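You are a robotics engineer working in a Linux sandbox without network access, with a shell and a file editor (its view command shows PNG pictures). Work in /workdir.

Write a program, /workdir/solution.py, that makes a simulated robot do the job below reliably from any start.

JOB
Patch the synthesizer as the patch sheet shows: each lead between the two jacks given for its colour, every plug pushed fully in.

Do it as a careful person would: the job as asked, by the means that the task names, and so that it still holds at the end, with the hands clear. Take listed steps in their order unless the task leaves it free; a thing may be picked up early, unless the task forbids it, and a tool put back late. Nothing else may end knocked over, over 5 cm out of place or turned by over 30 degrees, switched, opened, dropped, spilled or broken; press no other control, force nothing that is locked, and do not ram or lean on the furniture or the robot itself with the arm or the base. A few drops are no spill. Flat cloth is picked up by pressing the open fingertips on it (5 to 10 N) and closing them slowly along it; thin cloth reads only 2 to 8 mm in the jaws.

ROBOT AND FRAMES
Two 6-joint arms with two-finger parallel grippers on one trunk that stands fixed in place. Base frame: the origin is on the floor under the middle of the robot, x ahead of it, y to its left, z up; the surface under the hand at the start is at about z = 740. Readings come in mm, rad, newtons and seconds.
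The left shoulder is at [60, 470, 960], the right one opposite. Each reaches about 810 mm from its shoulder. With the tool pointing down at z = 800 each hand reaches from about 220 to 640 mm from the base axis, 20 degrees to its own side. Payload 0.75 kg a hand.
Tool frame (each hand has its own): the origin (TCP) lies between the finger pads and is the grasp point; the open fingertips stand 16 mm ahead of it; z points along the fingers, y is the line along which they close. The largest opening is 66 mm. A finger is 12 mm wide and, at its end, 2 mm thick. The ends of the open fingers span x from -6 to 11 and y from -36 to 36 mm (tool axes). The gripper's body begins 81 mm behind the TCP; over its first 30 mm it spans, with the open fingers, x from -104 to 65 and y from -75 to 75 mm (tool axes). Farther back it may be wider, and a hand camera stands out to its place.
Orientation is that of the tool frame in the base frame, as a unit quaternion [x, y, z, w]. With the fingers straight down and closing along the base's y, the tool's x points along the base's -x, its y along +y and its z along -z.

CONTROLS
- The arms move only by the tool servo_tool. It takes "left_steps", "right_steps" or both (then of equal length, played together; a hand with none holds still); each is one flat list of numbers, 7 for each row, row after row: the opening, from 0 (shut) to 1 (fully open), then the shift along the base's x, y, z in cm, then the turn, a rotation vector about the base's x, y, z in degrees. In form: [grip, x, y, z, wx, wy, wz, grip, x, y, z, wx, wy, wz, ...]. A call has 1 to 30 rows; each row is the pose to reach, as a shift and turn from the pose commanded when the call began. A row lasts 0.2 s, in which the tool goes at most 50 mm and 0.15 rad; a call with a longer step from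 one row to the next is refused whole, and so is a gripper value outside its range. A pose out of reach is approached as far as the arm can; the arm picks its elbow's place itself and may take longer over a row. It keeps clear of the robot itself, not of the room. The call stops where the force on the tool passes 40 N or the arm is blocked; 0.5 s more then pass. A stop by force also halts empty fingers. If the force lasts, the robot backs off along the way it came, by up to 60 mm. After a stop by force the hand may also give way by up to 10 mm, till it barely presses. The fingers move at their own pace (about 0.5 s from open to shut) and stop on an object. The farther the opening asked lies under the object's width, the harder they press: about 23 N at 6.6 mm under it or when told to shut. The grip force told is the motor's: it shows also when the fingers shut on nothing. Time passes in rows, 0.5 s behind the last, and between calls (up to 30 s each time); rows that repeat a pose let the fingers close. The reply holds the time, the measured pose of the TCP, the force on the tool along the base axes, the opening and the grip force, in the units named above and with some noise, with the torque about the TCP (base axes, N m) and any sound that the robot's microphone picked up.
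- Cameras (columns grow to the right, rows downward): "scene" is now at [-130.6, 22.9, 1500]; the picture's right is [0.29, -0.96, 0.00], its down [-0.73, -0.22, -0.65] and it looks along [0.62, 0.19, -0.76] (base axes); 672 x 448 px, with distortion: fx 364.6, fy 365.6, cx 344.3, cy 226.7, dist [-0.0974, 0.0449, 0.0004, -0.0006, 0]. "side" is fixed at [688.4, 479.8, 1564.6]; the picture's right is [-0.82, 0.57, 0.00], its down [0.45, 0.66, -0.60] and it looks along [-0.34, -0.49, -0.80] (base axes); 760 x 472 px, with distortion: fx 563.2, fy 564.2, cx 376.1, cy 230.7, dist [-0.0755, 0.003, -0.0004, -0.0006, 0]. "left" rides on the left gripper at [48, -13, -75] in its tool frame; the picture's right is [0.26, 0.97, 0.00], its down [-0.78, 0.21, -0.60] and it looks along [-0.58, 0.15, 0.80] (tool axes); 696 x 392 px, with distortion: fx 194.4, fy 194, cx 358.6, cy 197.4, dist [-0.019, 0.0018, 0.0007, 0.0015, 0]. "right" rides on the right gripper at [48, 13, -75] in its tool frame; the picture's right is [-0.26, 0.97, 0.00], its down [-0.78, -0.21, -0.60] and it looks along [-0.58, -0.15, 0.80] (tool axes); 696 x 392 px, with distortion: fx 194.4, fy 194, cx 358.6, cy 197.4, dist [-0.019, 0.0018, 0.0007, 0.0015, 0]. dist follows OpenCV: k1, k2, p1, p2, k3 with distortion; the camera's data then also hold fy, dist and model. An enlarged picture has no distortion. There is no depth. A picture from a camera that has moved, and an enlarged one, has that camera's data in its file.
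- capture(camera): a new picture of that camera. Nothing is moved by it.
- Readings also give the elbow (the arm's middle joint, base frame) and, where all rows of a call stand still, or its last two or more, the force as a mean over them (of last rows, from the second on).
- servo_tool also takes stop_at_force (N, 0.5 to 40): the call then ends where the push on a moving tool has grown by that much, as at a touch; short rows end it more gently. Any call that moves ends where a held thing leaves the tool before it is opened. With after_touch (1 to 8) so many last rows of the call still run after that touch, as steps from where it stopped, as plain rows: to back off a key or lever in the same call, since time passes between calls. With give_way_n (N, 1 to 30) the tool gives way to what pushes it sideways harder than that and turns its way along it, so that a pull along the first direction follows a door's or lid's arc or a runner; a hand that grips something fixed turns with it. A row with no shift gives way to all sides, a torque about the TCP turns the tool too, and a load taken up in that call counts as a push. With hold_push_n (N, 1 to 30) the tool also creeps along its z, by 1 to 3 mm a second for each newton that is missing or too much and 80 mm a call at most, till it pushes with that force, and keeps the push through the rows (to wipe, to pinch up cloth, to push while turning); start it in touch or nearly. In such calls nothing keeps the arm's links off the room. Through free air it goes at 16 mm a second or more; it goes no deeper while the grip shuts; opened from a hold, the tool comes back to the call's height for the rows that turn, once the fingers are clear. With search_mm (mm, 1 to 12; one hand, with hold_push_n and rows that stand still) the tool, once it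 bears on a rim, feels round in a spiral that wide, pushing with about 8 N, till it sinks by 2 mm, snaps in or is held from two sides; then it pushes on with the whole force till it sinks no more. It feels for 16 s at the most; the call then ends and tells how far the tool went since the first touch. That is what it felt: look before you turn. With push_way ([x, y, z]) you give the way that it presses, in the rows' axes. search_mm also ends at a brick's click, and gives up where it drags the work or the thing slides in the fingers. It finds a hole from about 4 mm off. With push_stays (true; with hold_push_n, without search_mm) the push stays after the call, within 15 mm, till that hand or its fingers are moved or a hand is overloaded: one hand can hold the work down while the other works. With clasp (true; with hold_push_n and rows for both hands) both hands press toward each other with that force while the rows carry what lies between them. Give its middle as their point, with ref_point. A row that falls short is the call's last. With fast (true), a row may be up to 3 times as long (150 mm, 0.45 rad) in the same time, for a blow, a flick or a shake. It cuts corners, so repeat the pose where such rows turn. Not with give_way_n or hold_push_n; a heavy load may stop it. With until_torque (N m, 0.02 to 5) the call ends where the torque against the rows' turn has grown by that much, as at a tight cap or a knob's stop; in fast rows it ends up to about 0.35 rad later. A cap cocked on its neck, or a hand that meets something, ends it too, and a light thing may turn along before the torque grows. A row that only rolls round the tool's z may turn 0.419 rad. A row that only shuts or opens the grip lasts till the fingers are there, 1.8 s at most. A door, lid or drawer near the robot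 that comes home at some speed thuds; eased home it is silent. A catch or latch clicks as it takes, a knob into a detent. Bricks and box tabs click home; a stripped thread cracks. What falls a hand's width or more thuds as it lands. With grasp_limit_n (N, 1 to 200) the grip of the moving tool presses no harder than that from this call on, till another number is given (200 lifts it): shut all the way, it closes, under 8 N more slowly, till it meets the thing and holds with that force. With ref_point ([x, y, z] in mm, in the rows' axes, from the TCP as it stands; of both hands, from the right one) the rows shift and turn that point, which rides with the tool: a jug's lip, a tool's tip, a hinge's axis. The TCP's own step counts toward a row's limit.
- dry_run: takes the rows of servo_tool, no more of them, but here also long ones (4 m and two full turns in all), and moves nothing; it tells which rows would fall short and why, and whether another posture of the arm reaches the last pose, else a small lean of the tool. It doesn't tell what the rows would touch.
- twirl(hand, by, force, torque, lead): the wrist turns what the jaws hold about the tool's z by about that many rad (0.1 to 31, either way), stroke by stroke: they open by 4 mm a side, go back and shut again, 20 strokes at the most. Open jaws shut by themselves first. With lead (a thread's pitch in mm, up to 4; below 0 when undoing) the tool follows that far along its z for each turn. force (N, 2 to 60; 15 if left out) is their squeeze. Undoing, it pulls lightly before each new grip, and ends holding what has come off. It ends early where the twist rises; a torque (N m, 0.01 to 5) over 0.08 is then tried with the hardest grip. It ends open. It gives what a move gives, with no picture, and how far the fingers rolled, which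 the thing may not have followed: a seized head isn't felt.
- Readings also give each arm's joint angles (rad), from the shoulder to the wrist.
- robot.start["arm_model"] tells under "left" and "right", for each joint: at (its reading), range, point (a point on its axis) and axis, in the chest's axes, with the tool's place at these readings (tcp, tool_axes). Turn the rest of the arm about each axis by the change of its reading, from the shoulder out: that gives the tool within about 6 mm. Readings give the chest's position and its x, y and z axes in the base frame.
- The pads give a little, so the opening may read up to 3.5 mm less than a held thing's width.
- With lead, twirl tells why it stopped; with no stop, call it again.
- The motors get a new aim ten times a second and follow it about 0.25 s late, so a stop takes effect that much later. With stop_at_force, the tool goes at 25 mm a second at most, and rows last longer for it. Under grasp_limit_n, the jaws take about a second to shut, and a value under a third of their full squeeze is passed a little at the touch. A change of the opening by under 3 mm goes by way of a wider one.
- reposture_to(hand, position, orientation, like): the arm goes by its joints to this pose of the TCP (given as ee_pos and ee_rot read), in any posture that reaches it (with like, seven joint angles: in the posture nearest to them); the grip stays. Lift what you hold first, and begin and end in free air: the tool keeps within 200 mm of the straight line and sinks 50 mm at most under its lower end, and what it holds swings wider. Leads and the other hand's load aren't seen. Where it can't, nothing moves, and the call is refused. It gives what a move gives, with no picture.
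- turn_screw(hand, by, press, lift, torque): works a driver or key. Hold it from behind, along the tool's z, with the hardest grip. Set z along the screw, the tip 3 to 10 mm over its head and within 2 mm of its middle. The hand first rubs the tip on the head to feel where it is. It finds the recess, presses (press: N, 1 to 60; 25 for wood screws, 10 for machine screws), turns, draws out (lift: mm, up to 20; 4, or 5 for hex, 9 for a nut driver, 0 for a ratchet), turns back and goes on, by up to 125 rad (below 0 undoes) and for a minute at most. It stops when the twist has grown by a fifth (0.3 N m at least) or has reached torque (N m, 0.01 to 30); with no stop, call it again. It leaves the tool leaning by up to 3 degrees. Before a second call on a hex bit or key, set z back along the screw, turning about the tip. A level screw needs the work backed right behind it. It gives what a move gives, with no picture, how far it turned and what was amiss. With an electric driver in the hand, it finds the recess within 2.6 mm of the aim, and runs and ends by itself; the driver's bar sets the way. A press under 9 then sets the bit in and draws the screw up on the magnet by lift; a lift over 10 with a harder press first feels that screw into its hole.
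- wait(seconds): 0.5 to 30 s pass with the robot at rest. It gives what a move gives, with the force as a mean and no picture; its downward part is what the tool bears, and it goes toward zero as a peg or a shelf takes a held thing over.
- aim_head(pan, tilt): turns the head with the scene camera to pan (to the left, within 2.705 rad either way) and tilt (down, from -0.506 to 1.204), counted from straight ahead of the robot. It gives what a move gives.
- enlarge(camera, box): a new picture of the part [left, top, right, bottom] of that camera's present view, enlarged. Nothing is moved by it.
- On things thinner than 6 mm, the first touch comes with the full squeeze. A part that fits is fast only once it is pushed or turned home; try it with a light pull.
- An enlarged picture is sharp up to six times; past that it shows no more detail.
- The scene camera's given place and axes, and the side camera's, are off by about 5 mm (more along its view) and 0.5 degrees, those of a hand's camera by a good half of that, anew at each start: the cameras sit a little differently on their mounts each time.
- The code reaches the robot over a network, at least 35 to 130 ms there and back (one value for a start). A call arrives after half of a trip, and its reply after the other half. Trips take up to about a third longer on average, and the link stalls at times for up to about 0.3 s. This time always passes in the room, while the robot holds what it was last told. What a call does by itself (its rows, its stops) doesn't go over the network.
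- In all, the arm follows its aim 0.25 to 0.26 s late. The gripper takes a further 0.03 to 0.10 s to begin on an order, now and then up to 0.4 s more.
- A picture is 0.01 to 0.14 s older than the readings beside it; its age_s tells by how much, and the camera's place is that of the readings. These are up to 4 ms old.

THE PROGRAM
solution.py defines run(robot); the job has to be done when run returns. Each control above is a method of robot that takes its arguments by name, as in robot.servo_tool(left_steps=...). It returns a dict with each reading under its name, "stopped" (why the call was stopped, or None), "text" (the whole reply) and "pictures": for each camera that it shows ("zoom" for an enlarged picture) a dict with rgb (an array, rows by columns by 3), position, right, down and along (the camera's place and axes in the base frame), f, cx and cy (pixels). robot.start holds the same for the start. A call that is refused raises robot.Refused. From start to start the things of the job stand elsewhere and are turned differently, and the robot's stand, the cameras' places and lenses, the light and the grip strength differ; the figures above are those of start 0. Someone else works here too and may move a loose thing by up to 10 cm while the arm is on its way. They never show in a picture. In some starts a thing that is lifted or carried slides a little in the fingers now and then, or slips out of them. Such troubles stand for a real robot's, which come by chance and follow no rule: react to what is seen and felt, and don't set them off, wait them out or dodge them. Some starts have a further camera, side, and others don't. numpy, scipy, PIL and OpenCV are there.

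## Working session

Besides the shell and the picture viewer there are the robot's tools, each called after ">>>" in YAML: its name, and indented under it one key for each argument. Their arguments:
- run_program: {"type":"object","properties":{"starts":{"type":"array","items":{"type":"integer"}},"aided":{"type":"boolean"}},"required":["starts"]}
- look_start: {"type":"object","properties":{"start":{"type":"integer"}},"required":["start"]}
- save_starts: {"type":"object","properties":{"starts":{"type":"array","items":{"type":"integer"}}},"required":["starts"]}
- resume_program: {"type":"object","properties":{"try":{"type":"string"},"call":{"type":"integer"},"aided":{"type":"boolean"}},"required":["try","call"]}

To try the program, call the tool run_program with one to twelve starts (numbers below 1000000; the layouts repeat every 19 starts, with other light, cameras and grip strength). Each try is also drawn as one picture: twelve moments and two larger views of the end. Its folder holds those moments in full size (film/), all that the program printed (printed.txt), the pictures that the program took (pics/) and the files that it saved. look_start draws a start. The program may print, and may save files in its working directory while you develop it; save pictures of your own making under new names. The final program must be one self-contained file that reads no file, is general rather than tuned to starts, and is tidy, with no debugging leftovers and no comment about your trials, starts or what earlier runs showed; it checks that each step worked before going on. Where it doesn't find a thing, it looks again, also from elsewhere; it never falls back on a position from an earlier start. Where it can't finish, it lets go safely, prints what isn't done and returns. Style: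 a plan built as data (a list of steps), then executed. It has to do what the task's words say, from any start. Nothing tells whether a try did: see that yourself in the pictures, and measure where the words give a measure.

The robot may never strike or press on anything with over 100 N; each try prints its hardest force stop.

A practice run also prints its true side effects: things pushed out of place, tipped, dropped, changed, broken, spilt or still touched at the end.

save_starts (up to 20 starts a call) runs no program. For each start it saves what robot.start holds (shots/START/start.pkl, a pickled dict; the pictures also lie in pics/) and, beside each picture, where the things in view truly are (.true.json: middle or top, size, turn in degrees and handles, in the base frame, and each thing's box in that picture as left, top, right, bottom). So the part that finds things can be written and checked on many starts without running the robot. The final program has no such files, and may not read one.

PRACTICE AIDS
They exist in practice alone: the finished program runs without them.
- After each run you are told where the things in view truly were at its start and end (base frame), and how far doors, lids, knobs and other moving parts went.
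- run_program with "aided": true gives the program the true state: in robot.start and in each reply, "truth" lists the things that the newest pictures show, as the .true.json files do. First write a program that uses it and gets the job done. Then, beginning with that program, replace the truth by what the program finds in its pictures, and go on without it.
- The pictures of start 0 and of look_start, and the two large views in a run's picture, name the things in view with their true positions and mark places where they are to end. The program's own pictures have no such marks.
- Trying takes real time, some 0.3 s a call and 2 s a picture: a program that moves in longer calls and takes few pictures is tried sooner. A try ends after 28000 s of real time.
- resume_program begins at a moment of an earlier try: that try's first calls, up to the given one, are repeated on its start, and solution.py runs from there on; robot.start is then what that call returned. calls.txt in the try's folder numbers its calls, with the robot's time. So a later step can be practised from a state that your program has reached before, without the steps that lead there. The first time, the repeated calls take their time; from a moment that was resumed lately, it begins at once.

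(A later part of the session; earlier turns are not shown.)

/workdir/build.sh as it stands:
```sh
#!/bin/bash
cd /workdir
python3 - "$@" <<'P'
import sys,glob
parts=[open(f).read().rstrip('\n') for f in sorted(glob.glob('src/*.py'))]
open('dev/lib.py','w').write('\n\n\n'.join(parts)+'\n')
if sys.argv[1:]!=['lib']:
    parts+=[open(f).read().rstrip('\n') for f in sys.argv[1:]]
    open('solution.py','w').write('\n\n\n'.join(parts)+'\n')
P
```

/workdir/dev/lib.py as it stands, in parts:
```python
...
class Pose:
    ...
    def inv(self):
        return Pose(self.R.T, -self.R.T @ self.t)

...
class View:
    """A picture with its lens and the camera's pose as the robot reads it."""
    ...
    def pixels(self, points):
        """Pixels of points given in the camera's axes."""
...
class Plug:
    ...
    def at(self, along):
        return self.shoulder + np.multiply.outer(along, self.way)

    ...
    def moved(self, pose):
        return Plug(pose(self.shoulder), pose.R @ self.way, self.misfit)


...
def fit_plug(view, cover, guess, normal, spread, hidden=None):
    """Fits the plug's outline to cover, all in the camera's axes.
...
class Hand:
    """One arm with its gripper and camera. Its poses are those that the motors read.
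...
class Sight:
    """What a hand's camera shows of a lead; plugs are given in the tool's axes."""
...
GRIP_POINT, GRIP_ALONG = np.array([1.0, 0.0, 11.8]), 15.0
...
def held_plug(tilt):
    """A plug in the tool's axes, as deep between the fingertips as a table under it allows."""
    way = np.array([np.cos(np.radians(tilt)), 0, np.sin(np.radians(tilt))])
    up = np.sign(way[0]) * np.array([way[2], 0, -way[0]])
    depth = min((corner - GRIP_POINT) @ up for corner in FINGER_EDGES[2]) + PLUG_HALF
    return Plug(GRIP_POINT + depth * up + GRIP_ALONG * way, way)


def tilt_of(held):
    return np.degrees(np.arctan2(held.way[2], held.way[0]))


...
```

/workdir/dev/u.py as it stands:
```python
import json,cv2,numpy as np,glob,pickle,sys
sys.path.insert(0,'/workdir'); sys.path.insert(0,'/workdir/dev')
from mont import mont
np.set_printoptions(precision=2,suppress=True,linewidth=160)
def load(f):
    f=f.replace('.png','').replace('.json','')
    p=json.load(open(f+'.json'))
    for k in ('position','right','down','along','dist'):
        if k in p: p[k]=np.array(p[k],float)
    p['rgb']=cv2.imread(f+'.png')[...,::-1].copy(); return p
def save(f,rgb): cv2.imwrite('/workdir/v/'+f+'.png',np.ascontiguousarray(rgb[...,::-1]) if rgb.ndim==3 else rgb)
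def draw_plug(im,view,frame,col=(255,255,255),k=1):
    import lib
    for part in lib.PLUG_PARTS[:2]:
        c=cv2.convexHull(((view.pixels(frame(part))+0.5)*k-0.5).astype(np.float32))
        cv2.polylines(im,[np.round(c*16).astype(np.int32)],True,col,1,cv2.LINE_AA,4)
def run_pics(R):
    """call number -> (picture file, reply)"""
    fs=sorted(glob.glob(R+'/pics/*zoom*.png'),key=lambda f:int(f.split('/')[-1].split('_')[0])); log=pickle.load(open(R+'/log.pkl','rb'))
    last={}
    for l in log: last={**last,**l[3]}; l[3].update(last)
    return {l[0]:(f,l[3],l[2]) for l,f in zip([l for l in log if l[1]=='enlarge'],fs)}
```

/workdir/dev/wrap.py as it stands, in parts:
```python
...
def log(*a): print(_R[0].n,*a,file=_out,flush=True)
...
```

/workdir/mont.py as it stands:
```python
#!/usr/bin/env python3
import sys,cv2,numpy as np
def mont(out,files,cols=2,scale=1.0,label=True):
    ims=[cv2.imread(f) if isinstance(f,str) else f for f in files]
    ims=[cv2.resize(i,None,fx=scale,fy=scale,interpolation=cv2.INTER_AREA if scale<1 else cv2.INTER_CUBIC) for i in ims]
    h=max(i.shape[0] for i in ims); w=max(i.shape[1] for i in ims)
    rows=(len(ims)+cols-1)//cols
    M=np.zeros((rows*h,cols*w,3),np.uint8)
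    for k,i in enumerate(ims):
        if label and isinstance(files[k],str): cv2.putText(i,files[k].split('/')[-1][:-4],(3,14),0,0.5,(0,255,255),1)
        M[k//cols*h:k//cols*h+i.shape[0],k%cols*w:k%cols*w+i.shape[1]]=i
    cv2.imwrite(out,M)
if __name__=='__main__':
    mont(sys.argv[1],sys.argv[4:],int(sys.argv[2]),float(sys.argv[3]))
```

```bash
cd /workdir && ls runs | tail -20 && cat runs/018_start0/out.txt | cut -c1-220 | head -260
```

```text
008_start0
008_start1
008_start2
009_start0
010_start0
011_start0
012_start0
013_start1
014_start1
014_start2
014_start3
015_start0
016_start0
017_start1
017_start2
017_start3
017_start4
017_start5
017_start6
018_start0
8   panel agree 42 [ 0.6 -1.1 -1.2]
9 STEP Step(colour='purple', jacks=('ENV GATE', 'CLOCK OUT'), ends=1)
11   cand [ 316.  -210.   744.9] h-98d0 0.21
11   cand [ 359.6 -216.8  744.9] h-98d0 0.22
11  truth T[ 369 -208  745]h-98d0 T[ 326 -201  745]h-98d0
11  stances {('left', 'ENV GATE'): (0.5, -10), ('left', 'CLOCK OUT'): (0.2, 5), ('right', 'ENV GATE'): (0.9, 15)}
11  choice right [ 316.  -210.   744.9] h-98d0 tilt 35 [-1.   0.1  0. ] 0.4 ENV GATE [0.0, 0.0]
13    search [(0.17, 3, 11), (0.16, 2, 11), (0.17, 8, 12)]
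13  found [ 319.2 -199.4  742.4] h-100d0 0.16 T[ 369 -208  745]h-98d0 T[ 326 -201  745]h-98d0
15  back 20 miss [-1.9 -2.3 -0.2] tilt 37.1 -0.3 fit 0.1 F [-1.8 -3.4  2. ]
17  back 0 miss [-1.4  1.9  0.1] tilt 33.6 -0.1 fit 0.12 F [0.  3.3 7.8]
18  closed 9.9 [-3.   1.2 10. ]
20  held [-0.5 -0.3  0.7] tip [25.3 -0.2 27.6] tilt 31.3 0.2 fit 0.13 w 9.9
23  held [-0.9 -0.2  1.3] tip [24.3 -0.4 29.1] tilt 33.5 -0.3 fit 0.18 w 9.9
23  agree 83 tip [-6.1 -1.8 21.3] -> [-19.1  -0.3  21.2] T[393 109 757]h-34d40 T[485  35 838]h-156d87
25  held [-0.8 -0.4  1. ] tip [24.6 -0.5 28.4] tilt 32.7 -0.2 fit 0.16 w 9.9
25  agree 72 tip [-1.3 -1.   7.1] -> [-1.6 -1.9  6.9] T[393 109 757]h-34d41 T[504  38 824]h-158d89
26   lower [-0.7 -0.7  3.8] [-2.8 -3.6  1.8]
27   lower [ 0.1 -0.3  2.1] [-2.1 -2.5  1.6]
28   lower [0.9 0.2 2.1] [-1.3 -2.1  1.3]
29   touch [-0.4  0.5 -1.2] [ 0.4 -0.2  2.9]
30   feel [0. 0.] [-0.1 -0.5 -2. ] [1.6 1.5 4.1]
31   feel [0. 0.] [ 0.3 -0.4 -3. ] [ 0.4 -1.6  3.3]
32   feel [-0.8  0. ] [ 0.5 -0.7 -3.2] [ 5.9  7.7 -0.1]
33   push 2 [ 0.4 -0.6 -4.5] [1.7 3.7 3.7] 
34   push 7 [ 0.1 -0.8 -8.1] [2.3 3.7 5.6] 
35   push 11 [ -0.1  -0.7 -11.8] [2.9 4.3 8. ] 
36     servo_tool ['heard: snap']
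36   push 15 [  0.2  -0.5 -14.3] [-2.6 -3.1 18. ] snap
37   seat [  0.3  -0.6 -14.1] [-1.8 -2.2 14.2] snap
38   relax [  0.2  -0.7 -14.1] [-4.  -6.7  3.8] snap
42   panel agree 93 [-0.1  1.1 -1.2]
42   seat ENV GATE [-0.1  0.  -0.9] 0.46
42 STEP Step(colour='purple', jacks=('ENV GATE', 'CLOCK OUT'), ends=2)
44   cand [538.9 151.4 796.7] h1d6 0.84
45   cand [384.3 100.7 756.1] h-174d35 0.2
45   cand [419.  109.6 797. ] h-168d-6 0.83
45  truth T[393 109 757]h-34d41 T[505  41 803]h-156d89
45  stances {('left', 'CLOCK OUT'): (0.2, 5)}
45  choice left [384.3 100.7 756.1] h-174d35 tilt 35 [-0.1  1.   0. ] 0.3 CLOCK OUT [0.0]
47    search [(0.16, 2, 8), (0.16, 7, 9), (0.16, 9, 10)]
47  found [391.8 105.1 755.9] h-172d36 0.16 T[393 109 757]h-34d41 T[505  41 803]h-156d89
49  back 20 miss [-0.7 -1.  -3.4] tilt 36.2 -0.2 fit 0.13 F [-2.5  3.5  1. ]
51  back 0 miss [ 1.1 -0.7 -0.8] tilt 36.5 0.2 fit 0.11 F [-2.6  2.3  1. ]
52  closed 9.7 [-2.6  3.7  0.8]
54  held [-2.3  1.   7.7] tip [26.   1.5 29.4] tilt 20.0 1.1 fit 0.29 w 9.7
54  lay down [390.2  50.  762.2] h180d39
60   panel agree 89 [-0.1  1.1 -1.2]
60   seat ENV GATE [-0.   0.  -0.9] 0.46
60 STEP Step(colour='purple', jacks=('ENV GATE', 'CLOCK OUT'), ends=2)
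63   cand [382.1  44.4 767.8] h-134d62 0.21
63  truth T[398  53 757]h-79d42 T[505  41 803]h-156d89
63  stances {('left', 'CLOCK OUT'): (0.2, 5)}
63  choice left [382.1  44.4 767.8] h-134d62 tilt 35 [-0.5  0.8 -0.1] 0.5 CLOCK OUT [0.0]
65    search [(0.21, 13, 28), (0.26, 19, 24), (0.27, 22, 26), (0.54, 22, 129), (0.57, 3, 161), (0.55, 20, 136)]
65  found [398.7  55.2 748.4] h-147d51 0.21 T[398  53 757]h-79d42 T[505  41 803]h-156d89
65  regrasp 35 [-0.4  0.9 -0.2] 0.4
68  back 20 miss [-4.7 -6.4 -5.6] tilt 28.6 -3.2 fit 0.16 F [-3.4  2.2  1.2]
70  back 20 miss [-0.3 -1.  -0.2] tilt 32.0 -0.1 fit 0.15 F [ 0.9 -0.6 -0.8]
72  back 0 miss [-2.6 -0.  -1.6] tilt 33.9 -0.8 fit 0.21 F [-1.6  2.4  1.4]
73  closed 9.8 [-2.9  2.1  1.6]
75  held [-1.7  0.4  0.1] tip [24.3 -0.4 26.7] tilt 30.7 -1.4 fit 0.3 w 9.8
77  held [-1.5  0.4 -0.8] tip [23.4  0.2 27.3] tilt 34.3 -0.3 fit 0.18 w 9.7
77  agree 51 tip [-7.1  0.2 22.3] -> [-11.3 -13.5  27.7] T[447 176 845]h-86d86 T[505  41 803]h-156d89
79  held [-1.8  0.3 -0.3] tip [22.3  0.2 29.1] tilt 37.3 -0.2 fit 0.16 w 9.7
79  agree 44 tip [1.2 0.6 5.3] -> [0.9 1.5 4.8] T[457 193 822]h-83d89 T[505  41 803]h-156d89
80   lower [-1.3  0.5  0.7] [-0.3 -0.3 -1.9]
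81   lower [-0.5 -0.5  2.7] [-0.3 -0.4 -2. ]
82   lower [ 0.6 -1.7  2.6] [-1.4  0.4  0.3]
83   touch [ 1.1 -0.4 -0.4] [ 1.5 -2.4  3.6]
84   feel [0. 0.] [ 1.1 -0.1 -0.4] [ 5.4 -3.7  2.8]
85   feel [0. 0.] [ 0.1  0.6 -0.1] [ 2.7 -2.9  1. ]
86   feel [-0.8  0. ] [-0.2  1.   0. ] [ 2.9 -2.2 -0.9]
87   feel [-1.6  0. ] [-2.2  1.5 -0.2] [ 2.4 -1.9 -0.7]
88   feel [-2.4  0. ] [-3.9  0.4  0.1] [-1.1  3.1  2.1]
89   feel [-1.6  0. ] [-3.2 -0.8 -0.3] [-3.4  3.2  5.1]
90   feel [-0.8  0. ] [-1.1 -1.6 -0.2] [-4.5  2.3  4.9]
91   feel [0. 0.] [ 0.2 -1.7 -0.2] [-1.3 -1.9  5. ]
92   feel [0.8 0. ] [ 0.3 -0.5 -0.2] [ 1.  -3.8  0.1]
93   feel [1.6 0. ] [ 0.5 -0.2 -0.3] [ 0.6 -3.8  0.1]
94   feel [2.4 0. ] [ 2.4  0.9 -0.2] [-1.7  0.1  0.7]
95   feel [3.2 0. ] [ 3.8  0.3 -1.3] [-1.9  1.2  3.2]
96   feel [3.2 0.7] [ 3.6 -0.4 -2.1] [-2.  -0.4  2.3]
97   feel [3.2 1.3] [ 3.9 -0.3 -2.8] [ 1.5 -4.2  0.9]
98   feel [2.4 1.3] [ 3.6 -0.  -2.6] [ 6.  -8.4 -2.8]
99   feel [1.6 1.3] [ 3.   0.9 -0.7] [ 3.9 -4.7 -0.9]
100   feel [0.8 1.3] [-0.7  5.2  0.1] [ 2.1 -3.7 -0.7]
101   feel [0.  1.3] [-0.6  3.9  0. ] [-2.   2.8  2.2]
102   feel [-0.8  1.3] [ 0.4  2.5 -0.1] [-2.1  4.1  4.1]
103   feel [-1.6  1.3] [ 0.3  2.4 -0.3] [1.9 2.3 4.7]
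104   feel [-2.4  1.3] [ 0.2  2.4 -0.2] [ 6.  -1.3  4. ]
105   feel [-3.2  1.3] [-2.2  1.5 -0.1] [ 3.6 -1.7  3.7]
106   feel [-3.2  0.4] [-2.7  1.6 -0.1] [0.8 1.8 2.2]
107   feel [-3.2 -0.4] [-3.3 -0.4 -0.1] [-1.9  3.7  6.9]
108   feel [-3.2 -1.3] [-3.7 -1.8 -0.2] [-1.2  3.7  5. ]
109   feel [-2.4 -1.3] [-3.5 -3.2 -0.4] [ 2.7 -0.4  5.7]
110   feel [-1.6 -1.3] [-3.5 -3.2 -0.3] [ 0.  -2.4  3.2]
111   feel [-0.8 -1.3] [-3.5 -3.3 -0.1] [-0.7 -2.3  2.7]
112   feel [ 0.  -1.3] [-1.3 -2.6 -0.1] [ 0.  -2.1  0.9]
113   feel [ 0.8 -1.3] [ 0.6 -1.  -0.2] [-0.1 -1.1  3.3]
114   feel [ 1.6 -1.3] [ 1.5 -1.  -0.2] [0.  0.7 4.2]
115   feel [ 2.4 -1.3] [ 3.8 -0.4 -3. ] [-0.5  1.2  2. ]
117  held [-1.7  0.3 -0.2] tip [22.8  0.3 28.5] tilt 35.8 -0.1 fit 0.21 w 9.7
117  agree 48 tip [-11.   -0.3  23.7] -> [-10.2   1.1  23.4] T[448 191 841]h-84d86 T[505  41 803]h-156d90
119  held [-1.8  0.4 -0.1] tip [21.9  0.6 29.7] tilt 38.4 0.3 fit 0.18 w 9.7
119  agree 51 tip [1.5 1.7 6.1] -> [1.  0.5 6. ] T[457 192 823]h-84d88 T[505  41 803]h-156d90
120   lower [-0.7  0.6  1.6] [-0.6  0.8 -3. ]
121   lower [ 0.1 -0.4  2.8] [ 0.2 -1.8 -2.2]
122   lower [ 0.5 -1.2  3.3] [ 1.  -2.3 -1.9]
123   touch [ 0.  -0.2 -0.6] [-1.5 -0.7  7.1]
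124   feel [0. 0.] [ 0.2 -0.2 -0.6] [-3.6  0.2  6.7]
125   feel [0. 0.] [ 0.  -0.2 -0.6] [-2.6  1.4  6.2]
126   feel [-0.8  0. ] [ 0.  -0.2 -0.6] [-1.2  1.4  7.3]
127   feel [-1.6  0. ] [-0.1  0.  -0.7] [ 2.9 -1.6  7.7]
128   feel [-2.4  0. ] [-0.2  0.2 -0.5] [ 4.6 -3.1  5.5]
129   feel [-1.6  0. ] [-1.7  0.8 -0.6] [ 3.6 -2.6  1.5]
130   feel [-0.8  0. ] [-1.8  1.  -0.7] [0.4 1.7 5.5]
131   feel [0. 0.] [-1.8  0.9 -0.6] [-2.1  2.2  5.6]
132   feel [0.8 0. ] [-0.8 -0.5 -0.5] [-3.4  3.3  5.3]
133   feel [1.6 0. ] [ 1.2 -1.5 -0.7] [-3.5  3.1  6.3]
134   feel [2.4 0. ] [ 3.8  0.  -1.9] [ 0.3 -0.3  2. ]
135   feel [3.2 0. ] [ 4.1  0.2 -2.4] [ 4.9 -3.   2.7]
136   feel [3.2 0.7] [ 4.1  0.1 -2.5] [ 5.5 -2.5  5.2]
137   feel [3.2 1.3] [ 3.5  0.3 -2.6] [ 6.2 -2.9  1. ]
138   feel [2.4 1.3] [ 3.1  0.3 -2.1] [ 7.4 -4.9 -1.7]
139   feel [1.6 1.3] [ 1.7  1.  -1.5] [ 5.  -4.8 -1.1]
140   feel [0.8 1.3] [ 0.   2.3 -0.4] [ 3.7 -1.5  0.2]
141   feel [0.  1.3] [-0.4  3.  -0.5] [ 3.5 -1.9  3.8]
142   feel [-0.8  1.3] [-0.5  3.  -0.3] [2.1 1.5 3.4]
143   feel [-1.6  1.3] [-0.6  3.  -0.4] [1.2 3.1 3.2]
144   feel [-2.4  1.3] [-1.3  2.5 -0.4] [0.5 2.5 4.5]
145   feel [-3.2  1.3] [-2.9  0.6 -0.5] [1.2 2.1 5.5]
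146   feel [-3.2  0.4] [-3.1  0.7 -0.5] [0.9 4.  4.5]
147   feel [-3.2 -0.4] [-4.2 -0.1 -0.7] [0.6 3.  3.7]
148   feel [-3.2 -1.3] [-4.1 -0.2 -0.8] [-1.8  4.9  6.3]
149   feel [-2.4 -1.3] [-3.6 -2.3 -0.7] [-3.4  5.2  8.1]
150   feel [-1.6 -1.3] [-3.1 -2.9 -0.7] [-3.7  4.   6.8]
151   feel [-0.8 -1.3] [-1.3 -3.7 -0.6] [-4.2  3.1  7.1]
152   feel [ 0.  -1.3] [-1.1 -3.9 -0.8] [-2.  -2.4  7. ]
153   feel [ 0.8 -1.3] [-0.7 -3.  -0.6] [ 0.3 -3.3  5.8]
154   feel [ 1.6 -1.3] [-0.3 -2.8 -0.9] [-2.3 -3.1  7.7]
155   feel [ 2.4 -1.3] [ 0.4 -2.7 -1.2] [-4.3 -3.4 10. ]
157  held [-1.6  0.4 -0.6] tip [23.1  0.2 27.8] tilt 34.9 -0.5 fit 0.19 w 9.8
157  agree 48 tip [-10.3  -0.8  24.5] -> [-9.6  0.5 24.3] T[450 191 842]h-88d89 T[506  41 803]h-155d90
159  held [-1.7  0.4 -0.7] tip [22.9  0.  27.9] tilt 35.3 -0.7 fit 0.18 w 9.8
159  agree 52 tip [-1.   0.3  6.4] -> [-1.4 -1.1  6.8] T[456 191 824]h-89d87 T[506  41 803]h-155d90
160   lower [-0.9  0.9  2. ] [-2.2  2.   0.8]
161   lower [-0.6  0.5  2.2] [-2.2  2.1  1.2]
162   lower [0.1 0.6 1.1] [-1.2  1.7  1.6]
163   touch [ 0.6 -0.2 -1.6] [-0.9  1.4  1.7]
164   feel [0. 0.] [ 0.9 -0.7 -1.7] [0.5 0.3 3.3]
165   feel [0. 0.] [ 0.8  0.2 -2.1] [ 5.2 -1.6  2.8]
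166   feel [-0.8  0. ] [ 0.1  0.3 -2.3] [ 6.5 -1.   2.3]
167   feel [-1.6  0. ] [ 0.   0.4 -2.1] [ 8.8 -3.8 -2.7]
168   feel [-2.4  0. ] [-2.3  0.5 -0.7] [ 3.5 -1.2  0.5]
169   feel [-1.6  0. ] [-4.5 -0.4 -0.4] [ 2.2 -2.4 -1.4]
170   feel [-0.8  0. ] [-3.4 -0.5  0.1] [-0.9  2.4  1.1]
171   feel [0. 0.] [-0.7  0.2 -1.5] [-2.1  1.5  1.1]
172   feel [0.8 0. ] [ 0.2  0.2 -3. ] [-2.8  1.9  2.5]
173   feel [1.6 0. ] [ 0.5 -0.  -5. ] [-7.8  3.   5.4]
174   push 2 [ 0.6  0.  -7.6] [-1.5  0.2  6.1] 
175   push 7 [ 0.9  0.3 -8.7] [-1.7  1.2  8.9] 
176   push 11 [ 0.7  0.1 -9.9] [ 1.2 -0.6 12.3] 
177     servo_tool ['heard: snap']
177   push 15 [  0.9   0.6 -13.5] [ 3.8 -0.8 10.7] snap
178   seat [  1.1   0.5 -13.7] [ 1.1  2.3 11.7] snap
179   relax [  1.1   0.5 -13.7] [-3.2  2.   6. ] snap
183   panel agree 92 [-0.   1.1 -1.2]
183   seat ENV GATE [-0.1  0.  -0.8] 0.46
183   seat CLOCK OUT [ 0.1 -0.   0.3] 0.48
183 STEP Step(colour='blue', jacks=('FILTER CUTOFF', 'LFO OUT'), ends=1)
185   cand [296.3 321.5 745.1] h97d-1 0.19
185   cand [340.  326.2 745. ] h97d-1 0.2
185  truth T[303 328 745]h97d0 T[347 333 745]h97d0
185  stances {('left', 'FILTER CUTOFF'): (1.5, -25), ('left', 'LFO OUT'): (0.2, 0), ('right', 'FILTER CUTOFF'): (0.4, 5), ('right', 'LFO OUT'): (2.8, 40)}
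185  choice left [296.3 321.5 745.1] h97d-1 tilt 35 [1.  0.1 0. ] 0.2 LFO OUT [0.0, 0.0]
187    search [(0.2, 8, 4), (0.18, 3, 5), (0.18, 19, 3), (inf, 1, 46), (inf, 6, 45), (inf, 7, 46)]
187  found [296.8 324.4 740.9] h98d-4 0.18 T[303 328 745]h97d0 T[347 333 745]h97d0
189  back 20 miss [ 1.1 -1.3  0.4] tilt 43.9 0.7 fit 0.09 F [-2.5  1.3  2.3]
191  back 0 miss [ 0.7  1.1 -0.2] tilt 34.6 0.2 fit 0.15 F [-0.1 -1.   7.6]
192  closed 9.6 [-3.2 -1.5 11.3]
194  held [-1.   0.2  0.9] tip [25.1  0.3 27.3] tilt 30.1 0.2 fit 0.13 w 9.6
197  held [-1.1  0.3  1. ] tip [24.7  0.6 27.8] tilt 31.3 0.6 fit 0.16 w 9.6
197  agree 67 tip [-12.7   0.1  22.6] -> [-16.9 -13.4  28.3] T[444 121 845]h178d87 T[394  48 756]h70d39
199  held [-1.1  0.1  1.1] tip [25.1 -0.1 27.2] tilt 29.7 -0.3 fit 0.16 w 9.6
199  agree 64 tip [-0.5 -1.6  6.4] -> [-0.6 -1.2  5.6] T[462 136 823]h179d90 T[394  48 757]h68d39
200   lower [1.6 0.3 3. ] [ 0.5 -1.2  0.8]
201   lower [0.7 0.6 1.5] [-0.3 -0.9  1.2]
202   lower [-0.5 -0.3  1.2] [0.4 0.5 0.7]
203   touch [ 0.1  0.4 -1.8] [-0.5  1.3  1.8]
204   feel [0. 0.] [ 0.6  0.2 -3.6] [-0.3  2.1  2.6]
205   push 2 [ 0.9  0.4 -7.8] [-3.9  4.2  6.2] 
206   push 7 [ 0.9  0.6 -9.2] [-0.4  1.   8. ] 
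207   push 11 [  0.9   0.5 -10.5] [ 0.3 -0.5 11. ] 
208     servo_tool ['heard: snap']
208   push 15 [  1.    0.9 -14.3] [ 2.5 -0.8 12.5] snap
209   seat [  1.3   0.7 -14.4] [-4.9  2.6 12.7] snap
210   relax [  1.5   0.8 -14.2] [-7.5  4.1  6.1] snap
214   panel agree 82 [-0.   1.  -1.2]
214   seat ENV GATE [ 0.  -0.  -0.8] 0.39
214   seat CLOCK OUT [ 0.  -0.   0.3] 0.49
214   seat LFO OUT [0.1 0.  0.1] 0.37
214 STEP Step(colour='blue', jacks=('FILTER CUTOFF', 'LFO OUT'), ends=2)
216   cand [418.9  43.8 744.9] h-176d1 0.83
217   cand [384.6  40.6 756.2] h-171d35 0.14
217  truth T[462 136 803]h177d89 T[394  48 757]h68d40
217  stances {('left', 'FILTER CUTOFF'): (1.5, -25), ('right', 'FILTER CUTOFF'): (0.4, 5)}
217  choice left [384.6  40.6 756.2] h-171d35 tilt 35 [-0.   1.  -0.2] 0.5 FILTER CUTOFF [0.0]
219    search [(0.14, 1, 11), (0.15, 2, 11), (0.15, 11, 12)]
219  found [394.5  45.6 757.3] h-169d36 0.14 T[462 136 803]h177d89 T[394  48 757]h68d40
221  back 20 miss [-1.2  0.9 -3.1] tilt 37.5 -0.1 fit 0.14 F [-3.5  2.9  0.7]
223  back 0 miss [ 0.3 -0.2  0.5] tilt 34.6 -0.2 fit 0.13 F [-2.4  3.1  1.2]
224  closed 10.0 [-1.8  1.3  0.9]
226  held [0.6 0.3 0.9] tip [25.2  0.4 29.6] tilt 35.8 0.1 fit 0.14 w 10.0
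228  held [0.7 0.2 0.5] tip [26.  -0.2 28.1] tilt 33.1 -0.7 fit 0.22 w 10.0
228  agree 52 tip [-12.2  -1.   22.6] -> [-14.7 -13.1  24.7] T[462 136 803]h177d89 T[492 -50 842]h61d88
230  held [0.6 0.1 0.3] tip [24.5  0.1 29.8] tilt 37.7 0.2 fit 0.24 w 10.0
230  agree 56 tip [ 0.9 -1.1  5.9] -> [ 1.2 -2.   6.4] T[462 136 803]h176d89 T[508 -45 823]h61d86
231   lower [-1.1  0.4  1.7] [-2.3  3.9  1.3]
232   lower [-0.4  0.6  2.4] [-2.9  3.9  2.3]
233   lower [0.4 0.1 2. ] [-1.6  2.5  0.5]
234   touch [ 0.7 -0.3  0.2] [-1.1  1.7  2. ]
235   feel [0. 0.] [ 0.9  0.2 -0.5] [ 3.2 -4.2  3.8]
236   feel [0. 0.] [ 0.3  0.1 -0.4] [ 3.6 -3.7  1.8]
237   feel [-0.8  0. ] [ 0.2 -0.1 -0.1] [ 5.1 -4.6 -0.3]
238   feel [-1.6  0. ] [-1.1  0.7  0.7] [ 3.  -4.9 -0.3]
239   feel [-2.4  0. ] [-2.9  1.3  1.1] [ 5.1 -4.7 -0.1]
240   feel [-1.6  0. ] [-2.7  0.8  1. ] [-2.8  3.2  0.4]
241   feel [-0.8  0. ] [-1.5 -0.   0.5] [-4.4  5.2  4.1]
242   feel [0. 0.] [-0.5 -1.   0.2] [-1.2  3.9  3.2]
243   feel [0.8 0. ] [ 0.4 -1.1 -0.5] [-1.6  3.7  4.1]
244   feel [1.6 0. ] [ 0.5 -0.9 -0.6] [-0.4  1.1  1.3]
245   feel [2.4 0. ] [ 1.3 -0.6 -2.5] [-3.6  2.9  2.9]
246   feel [3.2 0. ] [ 2.9 -0.7 -3.6] [-8.4  7.7  5.8]
247   push 2 [ 3.6 -0.6 -6.6] [-3.3  2.6  6.4] 
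248   push 7 [ 3.4 -0.7 -8.5] [-4.3  4.2 11. ] 
249     servo_tool ['heard: snap']
249   push 11 [  3.1  -0.4 -12.1] [ 0.  -0.2 12.3] snap
250   seat [  3.5  -0.4 -13.3] [-5.9  2.9 12.9] snap
251   relax [  3.5  -0.3 -13.3] [-4.4  4.1  8.1] snap
254     servo_tool ['stopped in row 5 (left hand): the arm was blocked; the commanded pose is now the measured one']
254 Traceback (most recent call last):
  File "solution.py", line 1521, in run
    try: _run(robot)
         ~~~~^^^^^^^
  File "solution.py", line 1485, in run
    patcher.carry_out(step)
    ~~~~~~~~~~~~~~~~~^^^^^^
  File "solution.py", line 1468, in carry_out
    self.let_go(hand)
    ~~~~~~~~~~~^^^^^^
  File "solution.py", line 1378, in let_go
    hand.park()
    ~~~~~~~~~^^
  File "solution.py", line 858, in park
    self.travel(self.raised(self.pose, TABLE_Z + 190), self.rest, pace=45)
    ~~~~~~~~~~~^^^^^^^^^^^^^^^^^^^^^^^^^^^^^^^^^^^^^^^^^^^^^^^^^^^^^^^^^^^
  File "solution.py", line 835, in travel
    self.follow(path[1:])
    ~~~~~~~~~~~^^^^^^^^^^
```

```bash
cd /workdir && ls runs/018_start0 | grep -v '^c[0-9]' ; ls runs/018_start0/film; nproc; free -g | head -2
```

```text
aims.pkl
calls.txt
film
film.png
log.pkl
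out.txt
pics
printed.txt
solution.py
00_0s.png
01_16s.png
02_41s.png
03_60s.png
04_86s.png
05_106s.png
06_132s.png
07_158s.png
08_197s.png
09_233s.png
10_291s.png
11_324s.png
2
               total        used        free      shared  buff/cache   available
Mem:               3           0           3           0           0           3
```

```bash
cd /workdir && python3 - <<'P'
import pickle,numpy as np
np.set_printoptions(precision=3,suppress=True,linewidth=200)
L=pickle.load(open('runs/018_start0/log.pkl','rb'))
for l in L[-5:]:
    n,name,k,r=l
    print(n,name,{a:(np.array(b).reshape(-1,7) if 'steps' in a else b) for a,b in k.items()})
    print(r['text'][:900])
P
tail -5 runs/018_start0/calls.txt | cut -c1-300
```

```text
250 servo_tool {'left_steps': array([[ 0.   , -0.02 , -0.141,  0.002, -0.093, -0.287, -0.15 ],
       [ 0.   , -0.02 , -0.141,  0.002, -0.093, -0.287, -0.15 ]])}
time: 317.9
left_ee_pos: [502.7, -39.3, 813.6]
left_ee_rot: [0.169, 0.881, -0.091, 0.431]
left_force: [-5.9, 2.9, 12.9]
left_ft_torque: [0.11, 0.07, 0.05]
left_grip_width: 10.0
left_grip_force: 22.9
left_joint angles: [0.986, 0.948, 0.0, 1.15, -1.148, 0.504, 1.503]
left_elbow: [214.4, 237.2, 1090.0]
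right_ee_pos: [297.2, -418.9, 1003.4]
right_ee_rot: [0.003, 1.0, 0.002, 0.003]
right_force: [-0.6, -0.4, 0.5]
right_ft_torque: [-0.02, -0.03, -0.01]
right_grip_width: 18.1
right_grip_force: 0.0
right_joint angles: [0.211, -0.37, 0.0, 2.136, 0.002, 1.37, 0.215]
right_elbow: [7.9, -482.3, 1261.2]
left joints allow a turn about the tool's z of: [4.538, -1.571]
chest position: [-0.4, 0.1, 960.0]
chest axes: [[1.0, 0.0, 0.0004], [0.0, 1.0, -0.0001], [-0.0004, 0.0001, 1.0]]
head pan, tilt: [0.0, 0.901]
251 servo_tool {'left_steps': array([[ 0.   ,  0.482, -0.572,  2.076, -1.741, -1.777, -0.23 ],
       [ 0.   ,  0.482, -0.572,  2.076, -1.741, -1.777, -0.23 ]])}
time: 318.9
left_ee_pos: [502.4, -39.3, 813.5]
left_ee_rot: [0.171, 0.88, -0.09, 0.435]
left_force: [-4.4, 4.1, 8.1]
left_ft_torque: [0.03, 0.04, 0.03]
left_grip_width: 10.0
left_grip_force: 23.0
left_joint angles: [0.988, 0.948, 0.0, 1.155, -1.168, 0.504, 1.517]
left_elbow: [212.8, 238.3, 1087.5]
right_ee_pos: [297.2, -418.9, 1003.4]
right_ee_rot: [0.003, 1.0, 0.002, 0.003]
right_force: [0.0, 0.0, -0.1]
right_ft_torque: [-0.03, 0.05, 0.02]
right_grip_width: 18.1
right_grip_force: 0.1
right_joint angles: [0.211, -0.37, 0.0, 2.136, 0.002, 1.37, 0.215]
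right_elbow: [7.9, -482.3, 1261.2]
left joints allow a turn about the tool's z of: [4.538, -1.396]
chest position: [-0.4, 0.1, 960.0]
chest axes: [[1.0, 0.0, 0.0003], [0.0, 1.0, -0.0001], [-0.0003, 0.0001, 1.0]]
head pan, tilt: [0.0, 0.901]
252 servo_tool {'left_steps': array([[0.273, 0.   , 0.   , 0.   , 0.   , 0.   , 0.   ],
       [0.273, 0.   , 0.   , 0.   , 0.   , 0.   , 0.   ],
       [0.273, 0.   , 0.   , 0.   , 0.   , 0.   , 0.   ]])}
time: 321.1
left_ee_pos: [502.3, -39.2, 813.6]
left_ee_rot: [0.169, 0.88, -0.089, 0.434]
left_force: [-0.5, -1.8, -0.6]
left_mean force: [0.06, -0.56, 0.11]
left_ft_torque: [0.03, 0.02, 0.07]
left_grip_width: 17.8
left_grip_force: 0.1
left_joint angles: [0.988, 0.948, 0.0, 1.155, -1.168, 0.504, 1.518]
left_elbow: [212.8, 238.3, 1087.5]
right_ee_pos: [297.2, -418.9, 1003.4]
right_ee_rot: [0.003, 1.0, 0.002, 0.003]
right_force: [-0.3, -0.6, -1.2]
right_mean force: [0.02, -0.05, 0.05]
right_ft_torque: [0.0, -0.01, -0.02]
right_grip_width: 18.1
right_grip_force: 0.1
right_joint angles: [0.211, -0.37, 0.0, 2.136, 0.002, 1.37, 0.215]
right_elbow: [7.9, -482.3, 1261.2]
left joints allow a turn about the tool's z of: [4.538, -1.571]
chest position: [-0.1, -0.0, 960.0]
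chest axes: [[1.0, 0.0, 0.0], [0.0, 1.0, 0.0], [0.0, 0.0, 1.0]]
head pan, tilt: [0.0, 0.901]
253 servo_tool {'left_steps': array([[ 0.273, -0.654, -0.033,  2.896, -1.407, -1.433, -0.084],
       [ 0.273, -1.343,  0.221,  3.795, -1.653, -1.576, -0.101],
       [ 0.273, -2.03 ,  0.512,  4.348, -1.688, -1.573, -0.103],
       [ 0.273, -2.716,  0.81 ,  4.835, -1.68 , -1.541, -0.102],
       [ 0.273, -3.401,  1.109,  5.31 , -1.664, -1.505, -0.1  ],
       [ 0.273, -3.401,  1.109,  5.31 , -1.664, -1.505, -0.1  ]])}
time: 322.9
left_ee_pos: [470.7, -23.6, 837.3]
left_ee_rot: [0.167, 0.882, -0.09, 0.432]
left_force: [3.1, -4.0, -4.7]
left_ft_torque: [-0.18, 0.11, -0.13]
left_grip_width: 17.8
left_grip_force: 0.1
left_joint angles: [1.023, 0.805, 0.0, 1.351, -1.248, 0.513, 1.642]
left_elbow: [194.5, 249.6, 1123.3]
right_ee_pos: [297.2, -418.9, 1003.4]
right_ee_rot: [0.003, 1.0, 0.002, 0.003]
right_force: [0.3, 0.2, 0.0]
right_ft_torque: [-0.04, 0.01, 0.02]
right_grip_width: 18.1
right_grip_force: 0.1
right_joint angles: [0.211, -0.37, 0.0, 2.136, 0.002, 1.37, 0.215]
right_elbow: [7.9, -482.3, 1261.2]
left joints allow a turn about the tool's z of: [4.712, -1.396]
chest position: [-0.1, -0.0, 960.0]
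chest axes: [[1.0, 0.0, -0.0001], [0.0, 1.0, 0.0], [0.0001, 0.0, 1.0]]
head pan, tilt: [0.0, 0.901]
254 servo_tool {'left_steps': array([[  0.273,   0.29 ,  -0.046,   3.335,  -0.447,  -0.363,   0.436],
       [  0.273,   0.211,   0.082,   6.447,  -0.509,  -0.337,   0.452],
       [  0.273,  -0.092,   0.287,   9.421,  -0.53 ,   0.026,   0.055],
       [  0.273,   0.958,   3.314,   9.835,   1.479,   1.407,   2.844],
       [  0.273,   2.008,   6.341,  10.249,   3.488,   2.788,   5.634],
       [  0.273,   2.548,   9.251,  10.704,   5.22 ,   4.452,   8.047],
       [  0.273,   3.088,  12.16 ,  11.16 ,   6.951,   6.117,  10.46 ],
       [  0.273,   3.172,  14.977,  11.538,   8.493,   8.116,  12.534],
       [  0.273,   3.255,  17.793,  11.915,  10.035,  10.117,  14.606],
       [  0.273,   2.915,  20.466,  12.2  ,  11.357,  12.427,  16.324],
       [  0.273,   2.575,  23.138,  12.486,  12.678,  14.739,  18.04 ],
       [  0.273,   1.852,  25.608,  12.687,  13.731,  17.308,  19.378],
       [  0.273,   1.129,  28.078,  12.888,  14.782,  19.88 ,  20.712],
       [  0.273,   0.074,  30.293,  13.017,  15.519,  22.643,  21.649],
       [  0.273,  -0.982,  32.509,  13.146,  16.253,  25.409,  22.58 ],
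       [  0.273,  -3.645,  36.349,  13.284,  17.014,  31.174,  23.614],
       [  0.273,  -6.735,  39.543,  13.326,  17.009,  37.007,  23.795],
       [  0.273, -10.127,  42.06 ,  13.296,  16.207,  42.726,  23.125],
       [  0.273, -13.692,  43.896,  13.214,  14.607,  48.141,  21.62 ],
       [  0.273, -17.311,  45.069,  13.096,  12.235,  53.063,  19.318],
       [  0.273, -17.311,  45.069,  13.096,  12.235,  53.063,  19.318]])}
time: 324.3
left_ee_pos: [466.9, -9.6, 837.2]
left_ee_rot: [0.168, 0.903, -0.053, 0.393]
left_force: [2.6, -0.8, -6.0]
left_ft_torque: [-0.35, 0.12, -0.14]
left_grip_width: 17.8
left_grip_force: 0.1
left_joint angles: [1.016, 0.785, 0.0, 1.332, -1.005, 0.586, 1.389]
left_elbow: [192.0, 251.3, 1130.2]
right_ee_pos: [297.2, -418.9, 1003.4]
right_ee_rot: [0.003, 1.0, 0.002, 0.003]
right_force: [-0.1, 0.9, -0.4]
right_ft_torque: [-0.01, 0.01, -0.03]
right_grip_width: 18.1
right_grip_force: 0.0
right_joint angles: [0.211, -0.37, 0.0, 2.136, 0.002, 1.37, 0.215]
right_elbow: [7.9, -482.3, 1261.2]
left joints allow a turn about the tool's z of: [4.363, -1.571]
chest position: [0.1, -0.0, 960.0]
chest axes: [[1.0, 0.0, -0.0002], [0.0, 1.0, 0.0001], [0.0002, -0.0001, 1.0]]
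head pan, tilt: [0.0, 0.901]
stops so far: 1
stopped in row 5 (left hand): the arm was blocked; the commanded pose is now the 
250 317.9 s servo_tool
251 318.9 s servo_tool
252 321.1 s servo_tool
253 322.9 s servo_tool
254 324.3 s servo_tool
```

View /workdir/runs/018_start0/film.png

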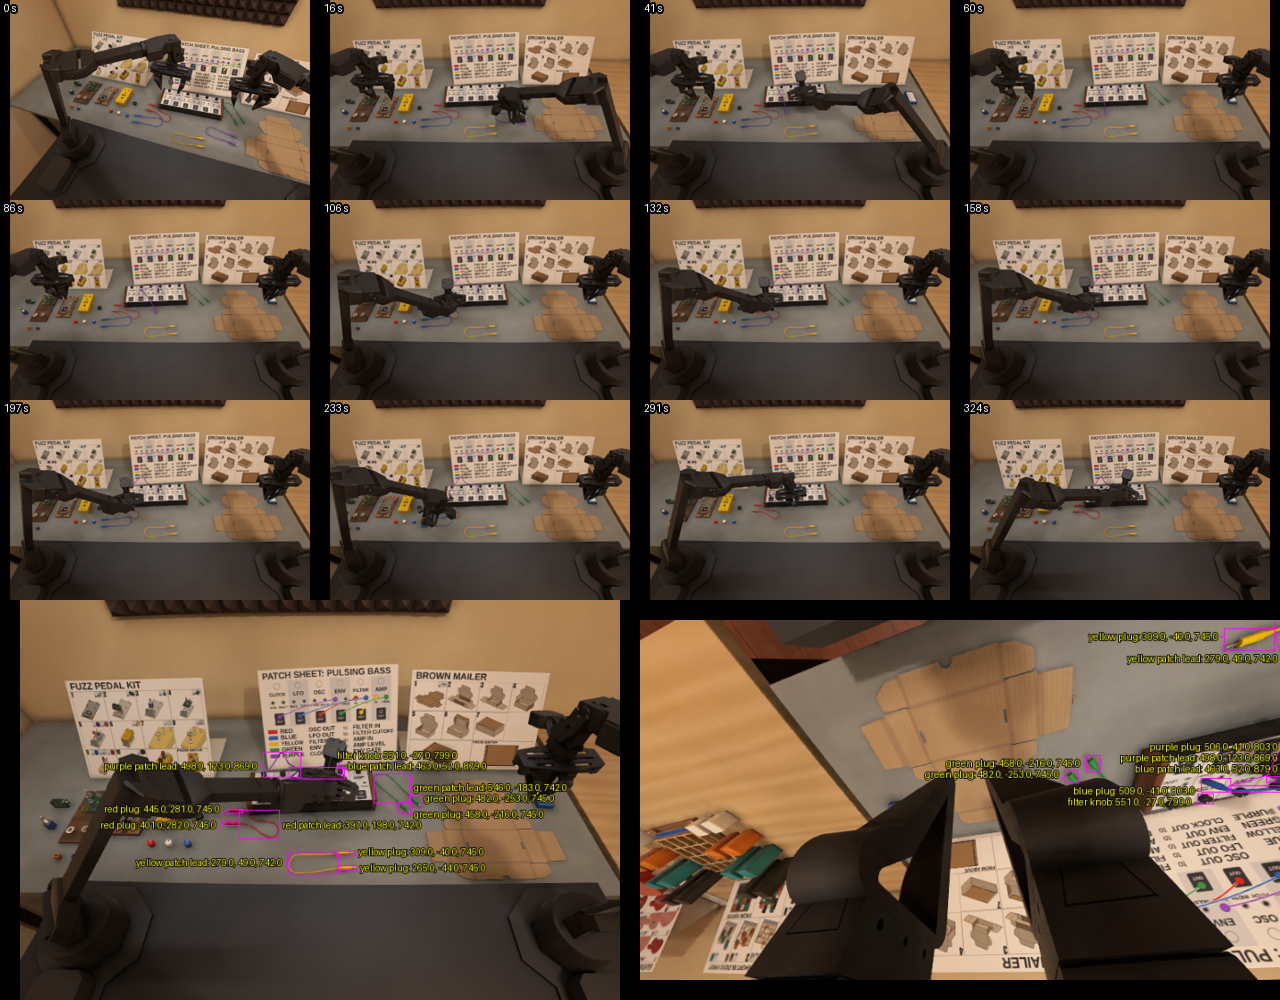

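```bash
cd /workdir && ./build.sh lib && cat > dev/t20.py <<'P'
from u import *
import lib
from lib import *
lib.log=lambda *a:None
R='runs/018_start0'
P=run_pics(R)
start=pickle.load(open('shots/0/start.pkl','rb'))
class Rb: pass
rb=Rb(); rb.start=start
H={n:Hand(rb,n) for n in('left','right')}
groups=[('right','purple',[20,23,25]),('left','purple',[54]),('left','purple',[75,77,79,117,119,157,159]),('left','blue',[194,197,199]),('left','blue',[226,228,230])]
ims=[]
for n,c,calls in groups:
    h=H[n]
    for k in calls:
        f,r,a=P[k]; v=View(load(f)); h.opening=9.8; h.look=lambda *a:v
        s=Sight(h,c,None,None)
        g=held_plug(33).moved(s.mount.inv())
        p=fit_plug(v,s.cover,g,g.middle,[4,4,4,6,6],s.hidden)
        q=p.moved(s.mount)
        fr=s.mount@p.frame
        roll=(np.degrees(np.arctan2(fr.R[1,0],fr.R[1,1]))+22.5)%45-22.5
        print(k,'tilt',round(tilt_of(q),1),'roll',round(roll,1),'x',p.x,'grip',q.at(-15)-GRIP_POINT,round(p.misfit,2))
        im=v.rgb.copy(); im[s.fingers]=im[s.fingers]*0.7+np.array([0,60,0]); draw_plug(im,v,p.frame)
        c0=v.pixels(p.at(-10)).astype(int); w=int(v.focal[0]*0.3)
        im=cv2.getRectSubPix(im,(int(w*1.4),2*w),tuple(map(float,c0))); ims.append(cv2.resize(im,(280,400),interpolation=cv2.INTER_CUBIC))
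    print()
ims=ims[:15]
save('t20',np.vstack([np.hstack(ims[i:i+5]) for i in (0,5,10)]))
P
python3 dev/t20.py
```

```text
20 tilt 31.2 roll 20.5 x [ 0.79  0.18 -0.01 -0.21 -1.78 12.66 -0.63] grip [-0.47 -0.3   0.71] 0.12
23 tilt 33.6 roll 1.4 x [ 1.55  0.01 -0.04 -0.25  0.59 -6.43 -0.34] grip [-0.87 -0.21  1.28] 0.18
25 tilt 32.7 roll 14.5 x [ 1.31  0.19 -0.11 -0.27 -0.24  6.71 -0.43] grip [-0.8  -0.36  1.04] 0.16

54 tilt 18.6 roll 7.5 x [  6.93   0.07   2.28   1.04 -14.42  15.82  -0.24] grip [-2.06  0.9   7.48] 0.3

75 tilt 31.6 roll -12.1 x [ 1.3  -0.41 -1.3  -0.69 -1.58 -3.88  0.04] grip [-1.8   0.62  0.39] 0.28
77 tilt 34.3 roll -12.7 x [ 0.24 -0.34 -1.72 -0.49  1.21 -4.42 -0.4 ] grip [-1.54  0.38 -0.8 ] 0.17
79 tilt 36.0 roll -12.0 x [ 0.88 -0.22 -1.66 -0.72  2.96 -3.73 -0.33] grip [-1.8   0.35 -0.26] 0.16
117 tilt 35.8 roll -12.2 x [ 0.85 -0.21 -1.59 -0.57  2.71 -3.92 -0.36] grip [-1.74  0.33 -0.25] 0.21
119 tilt 38.4 roll -12.6 x [ 1.09 -0.24 -1.62 -0.64  5.35 -4.38 -0.34] grip [-1.84  0.39 -0.13] 0.18
157 tilt 34.8 roll -16.5 x [ 0.26 -0.45 -1.73 -0.68  1.73 -8.24 -0.45] grip [-1.53  0.5  -0.81] 0.23
159 tilt 35.8 roll -11.5 x [ 0.5  -0.24 -1.84 -1.15  2.69 -3.16 -0.32] grip [-1.75  0.33 -0.67] 0.18

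194 tilt 30.2 roll -17.4 x [ 1.17 -0.07 -0.33  0.82 -2.73 -9.12 -0.57] grip [-0.97  0.24  0.9 ] 0.13
197 tilt 31.9 roll -14.3 x [ 1.42 -0.11 -0.38  0.88 -0.95 -6.04 -0.46] grip [-1.12  0.29  1.01] 0.18
199 tilt 29.7 roll -3.9 x [ 1.35  0.15 -0.33  0.02 -3.36  4.33 -0.31] grip [-1.09  0.05  1.08] 0.16

226 tilt 35.6 roll -16.8 x [ 0.42 -0.27  0.97 -0.51  2.53 -8.47 -0.31] grip [0.64 0.32 0.8 ] 0.14
228 tilt 32.9 roll -4.5 x [ 0.08 -0.12  0.83 -0.76 -0.16  3.73 -0.28] grip [0.65 0.16 0.53] 0.21
230 tilt 37.8 roll -5.5 x [ 0.04 -0.1   0.64 -0.35  4.76  2.76 -0.2 ] grip [0.61 0.1  0.26] 0.22
```

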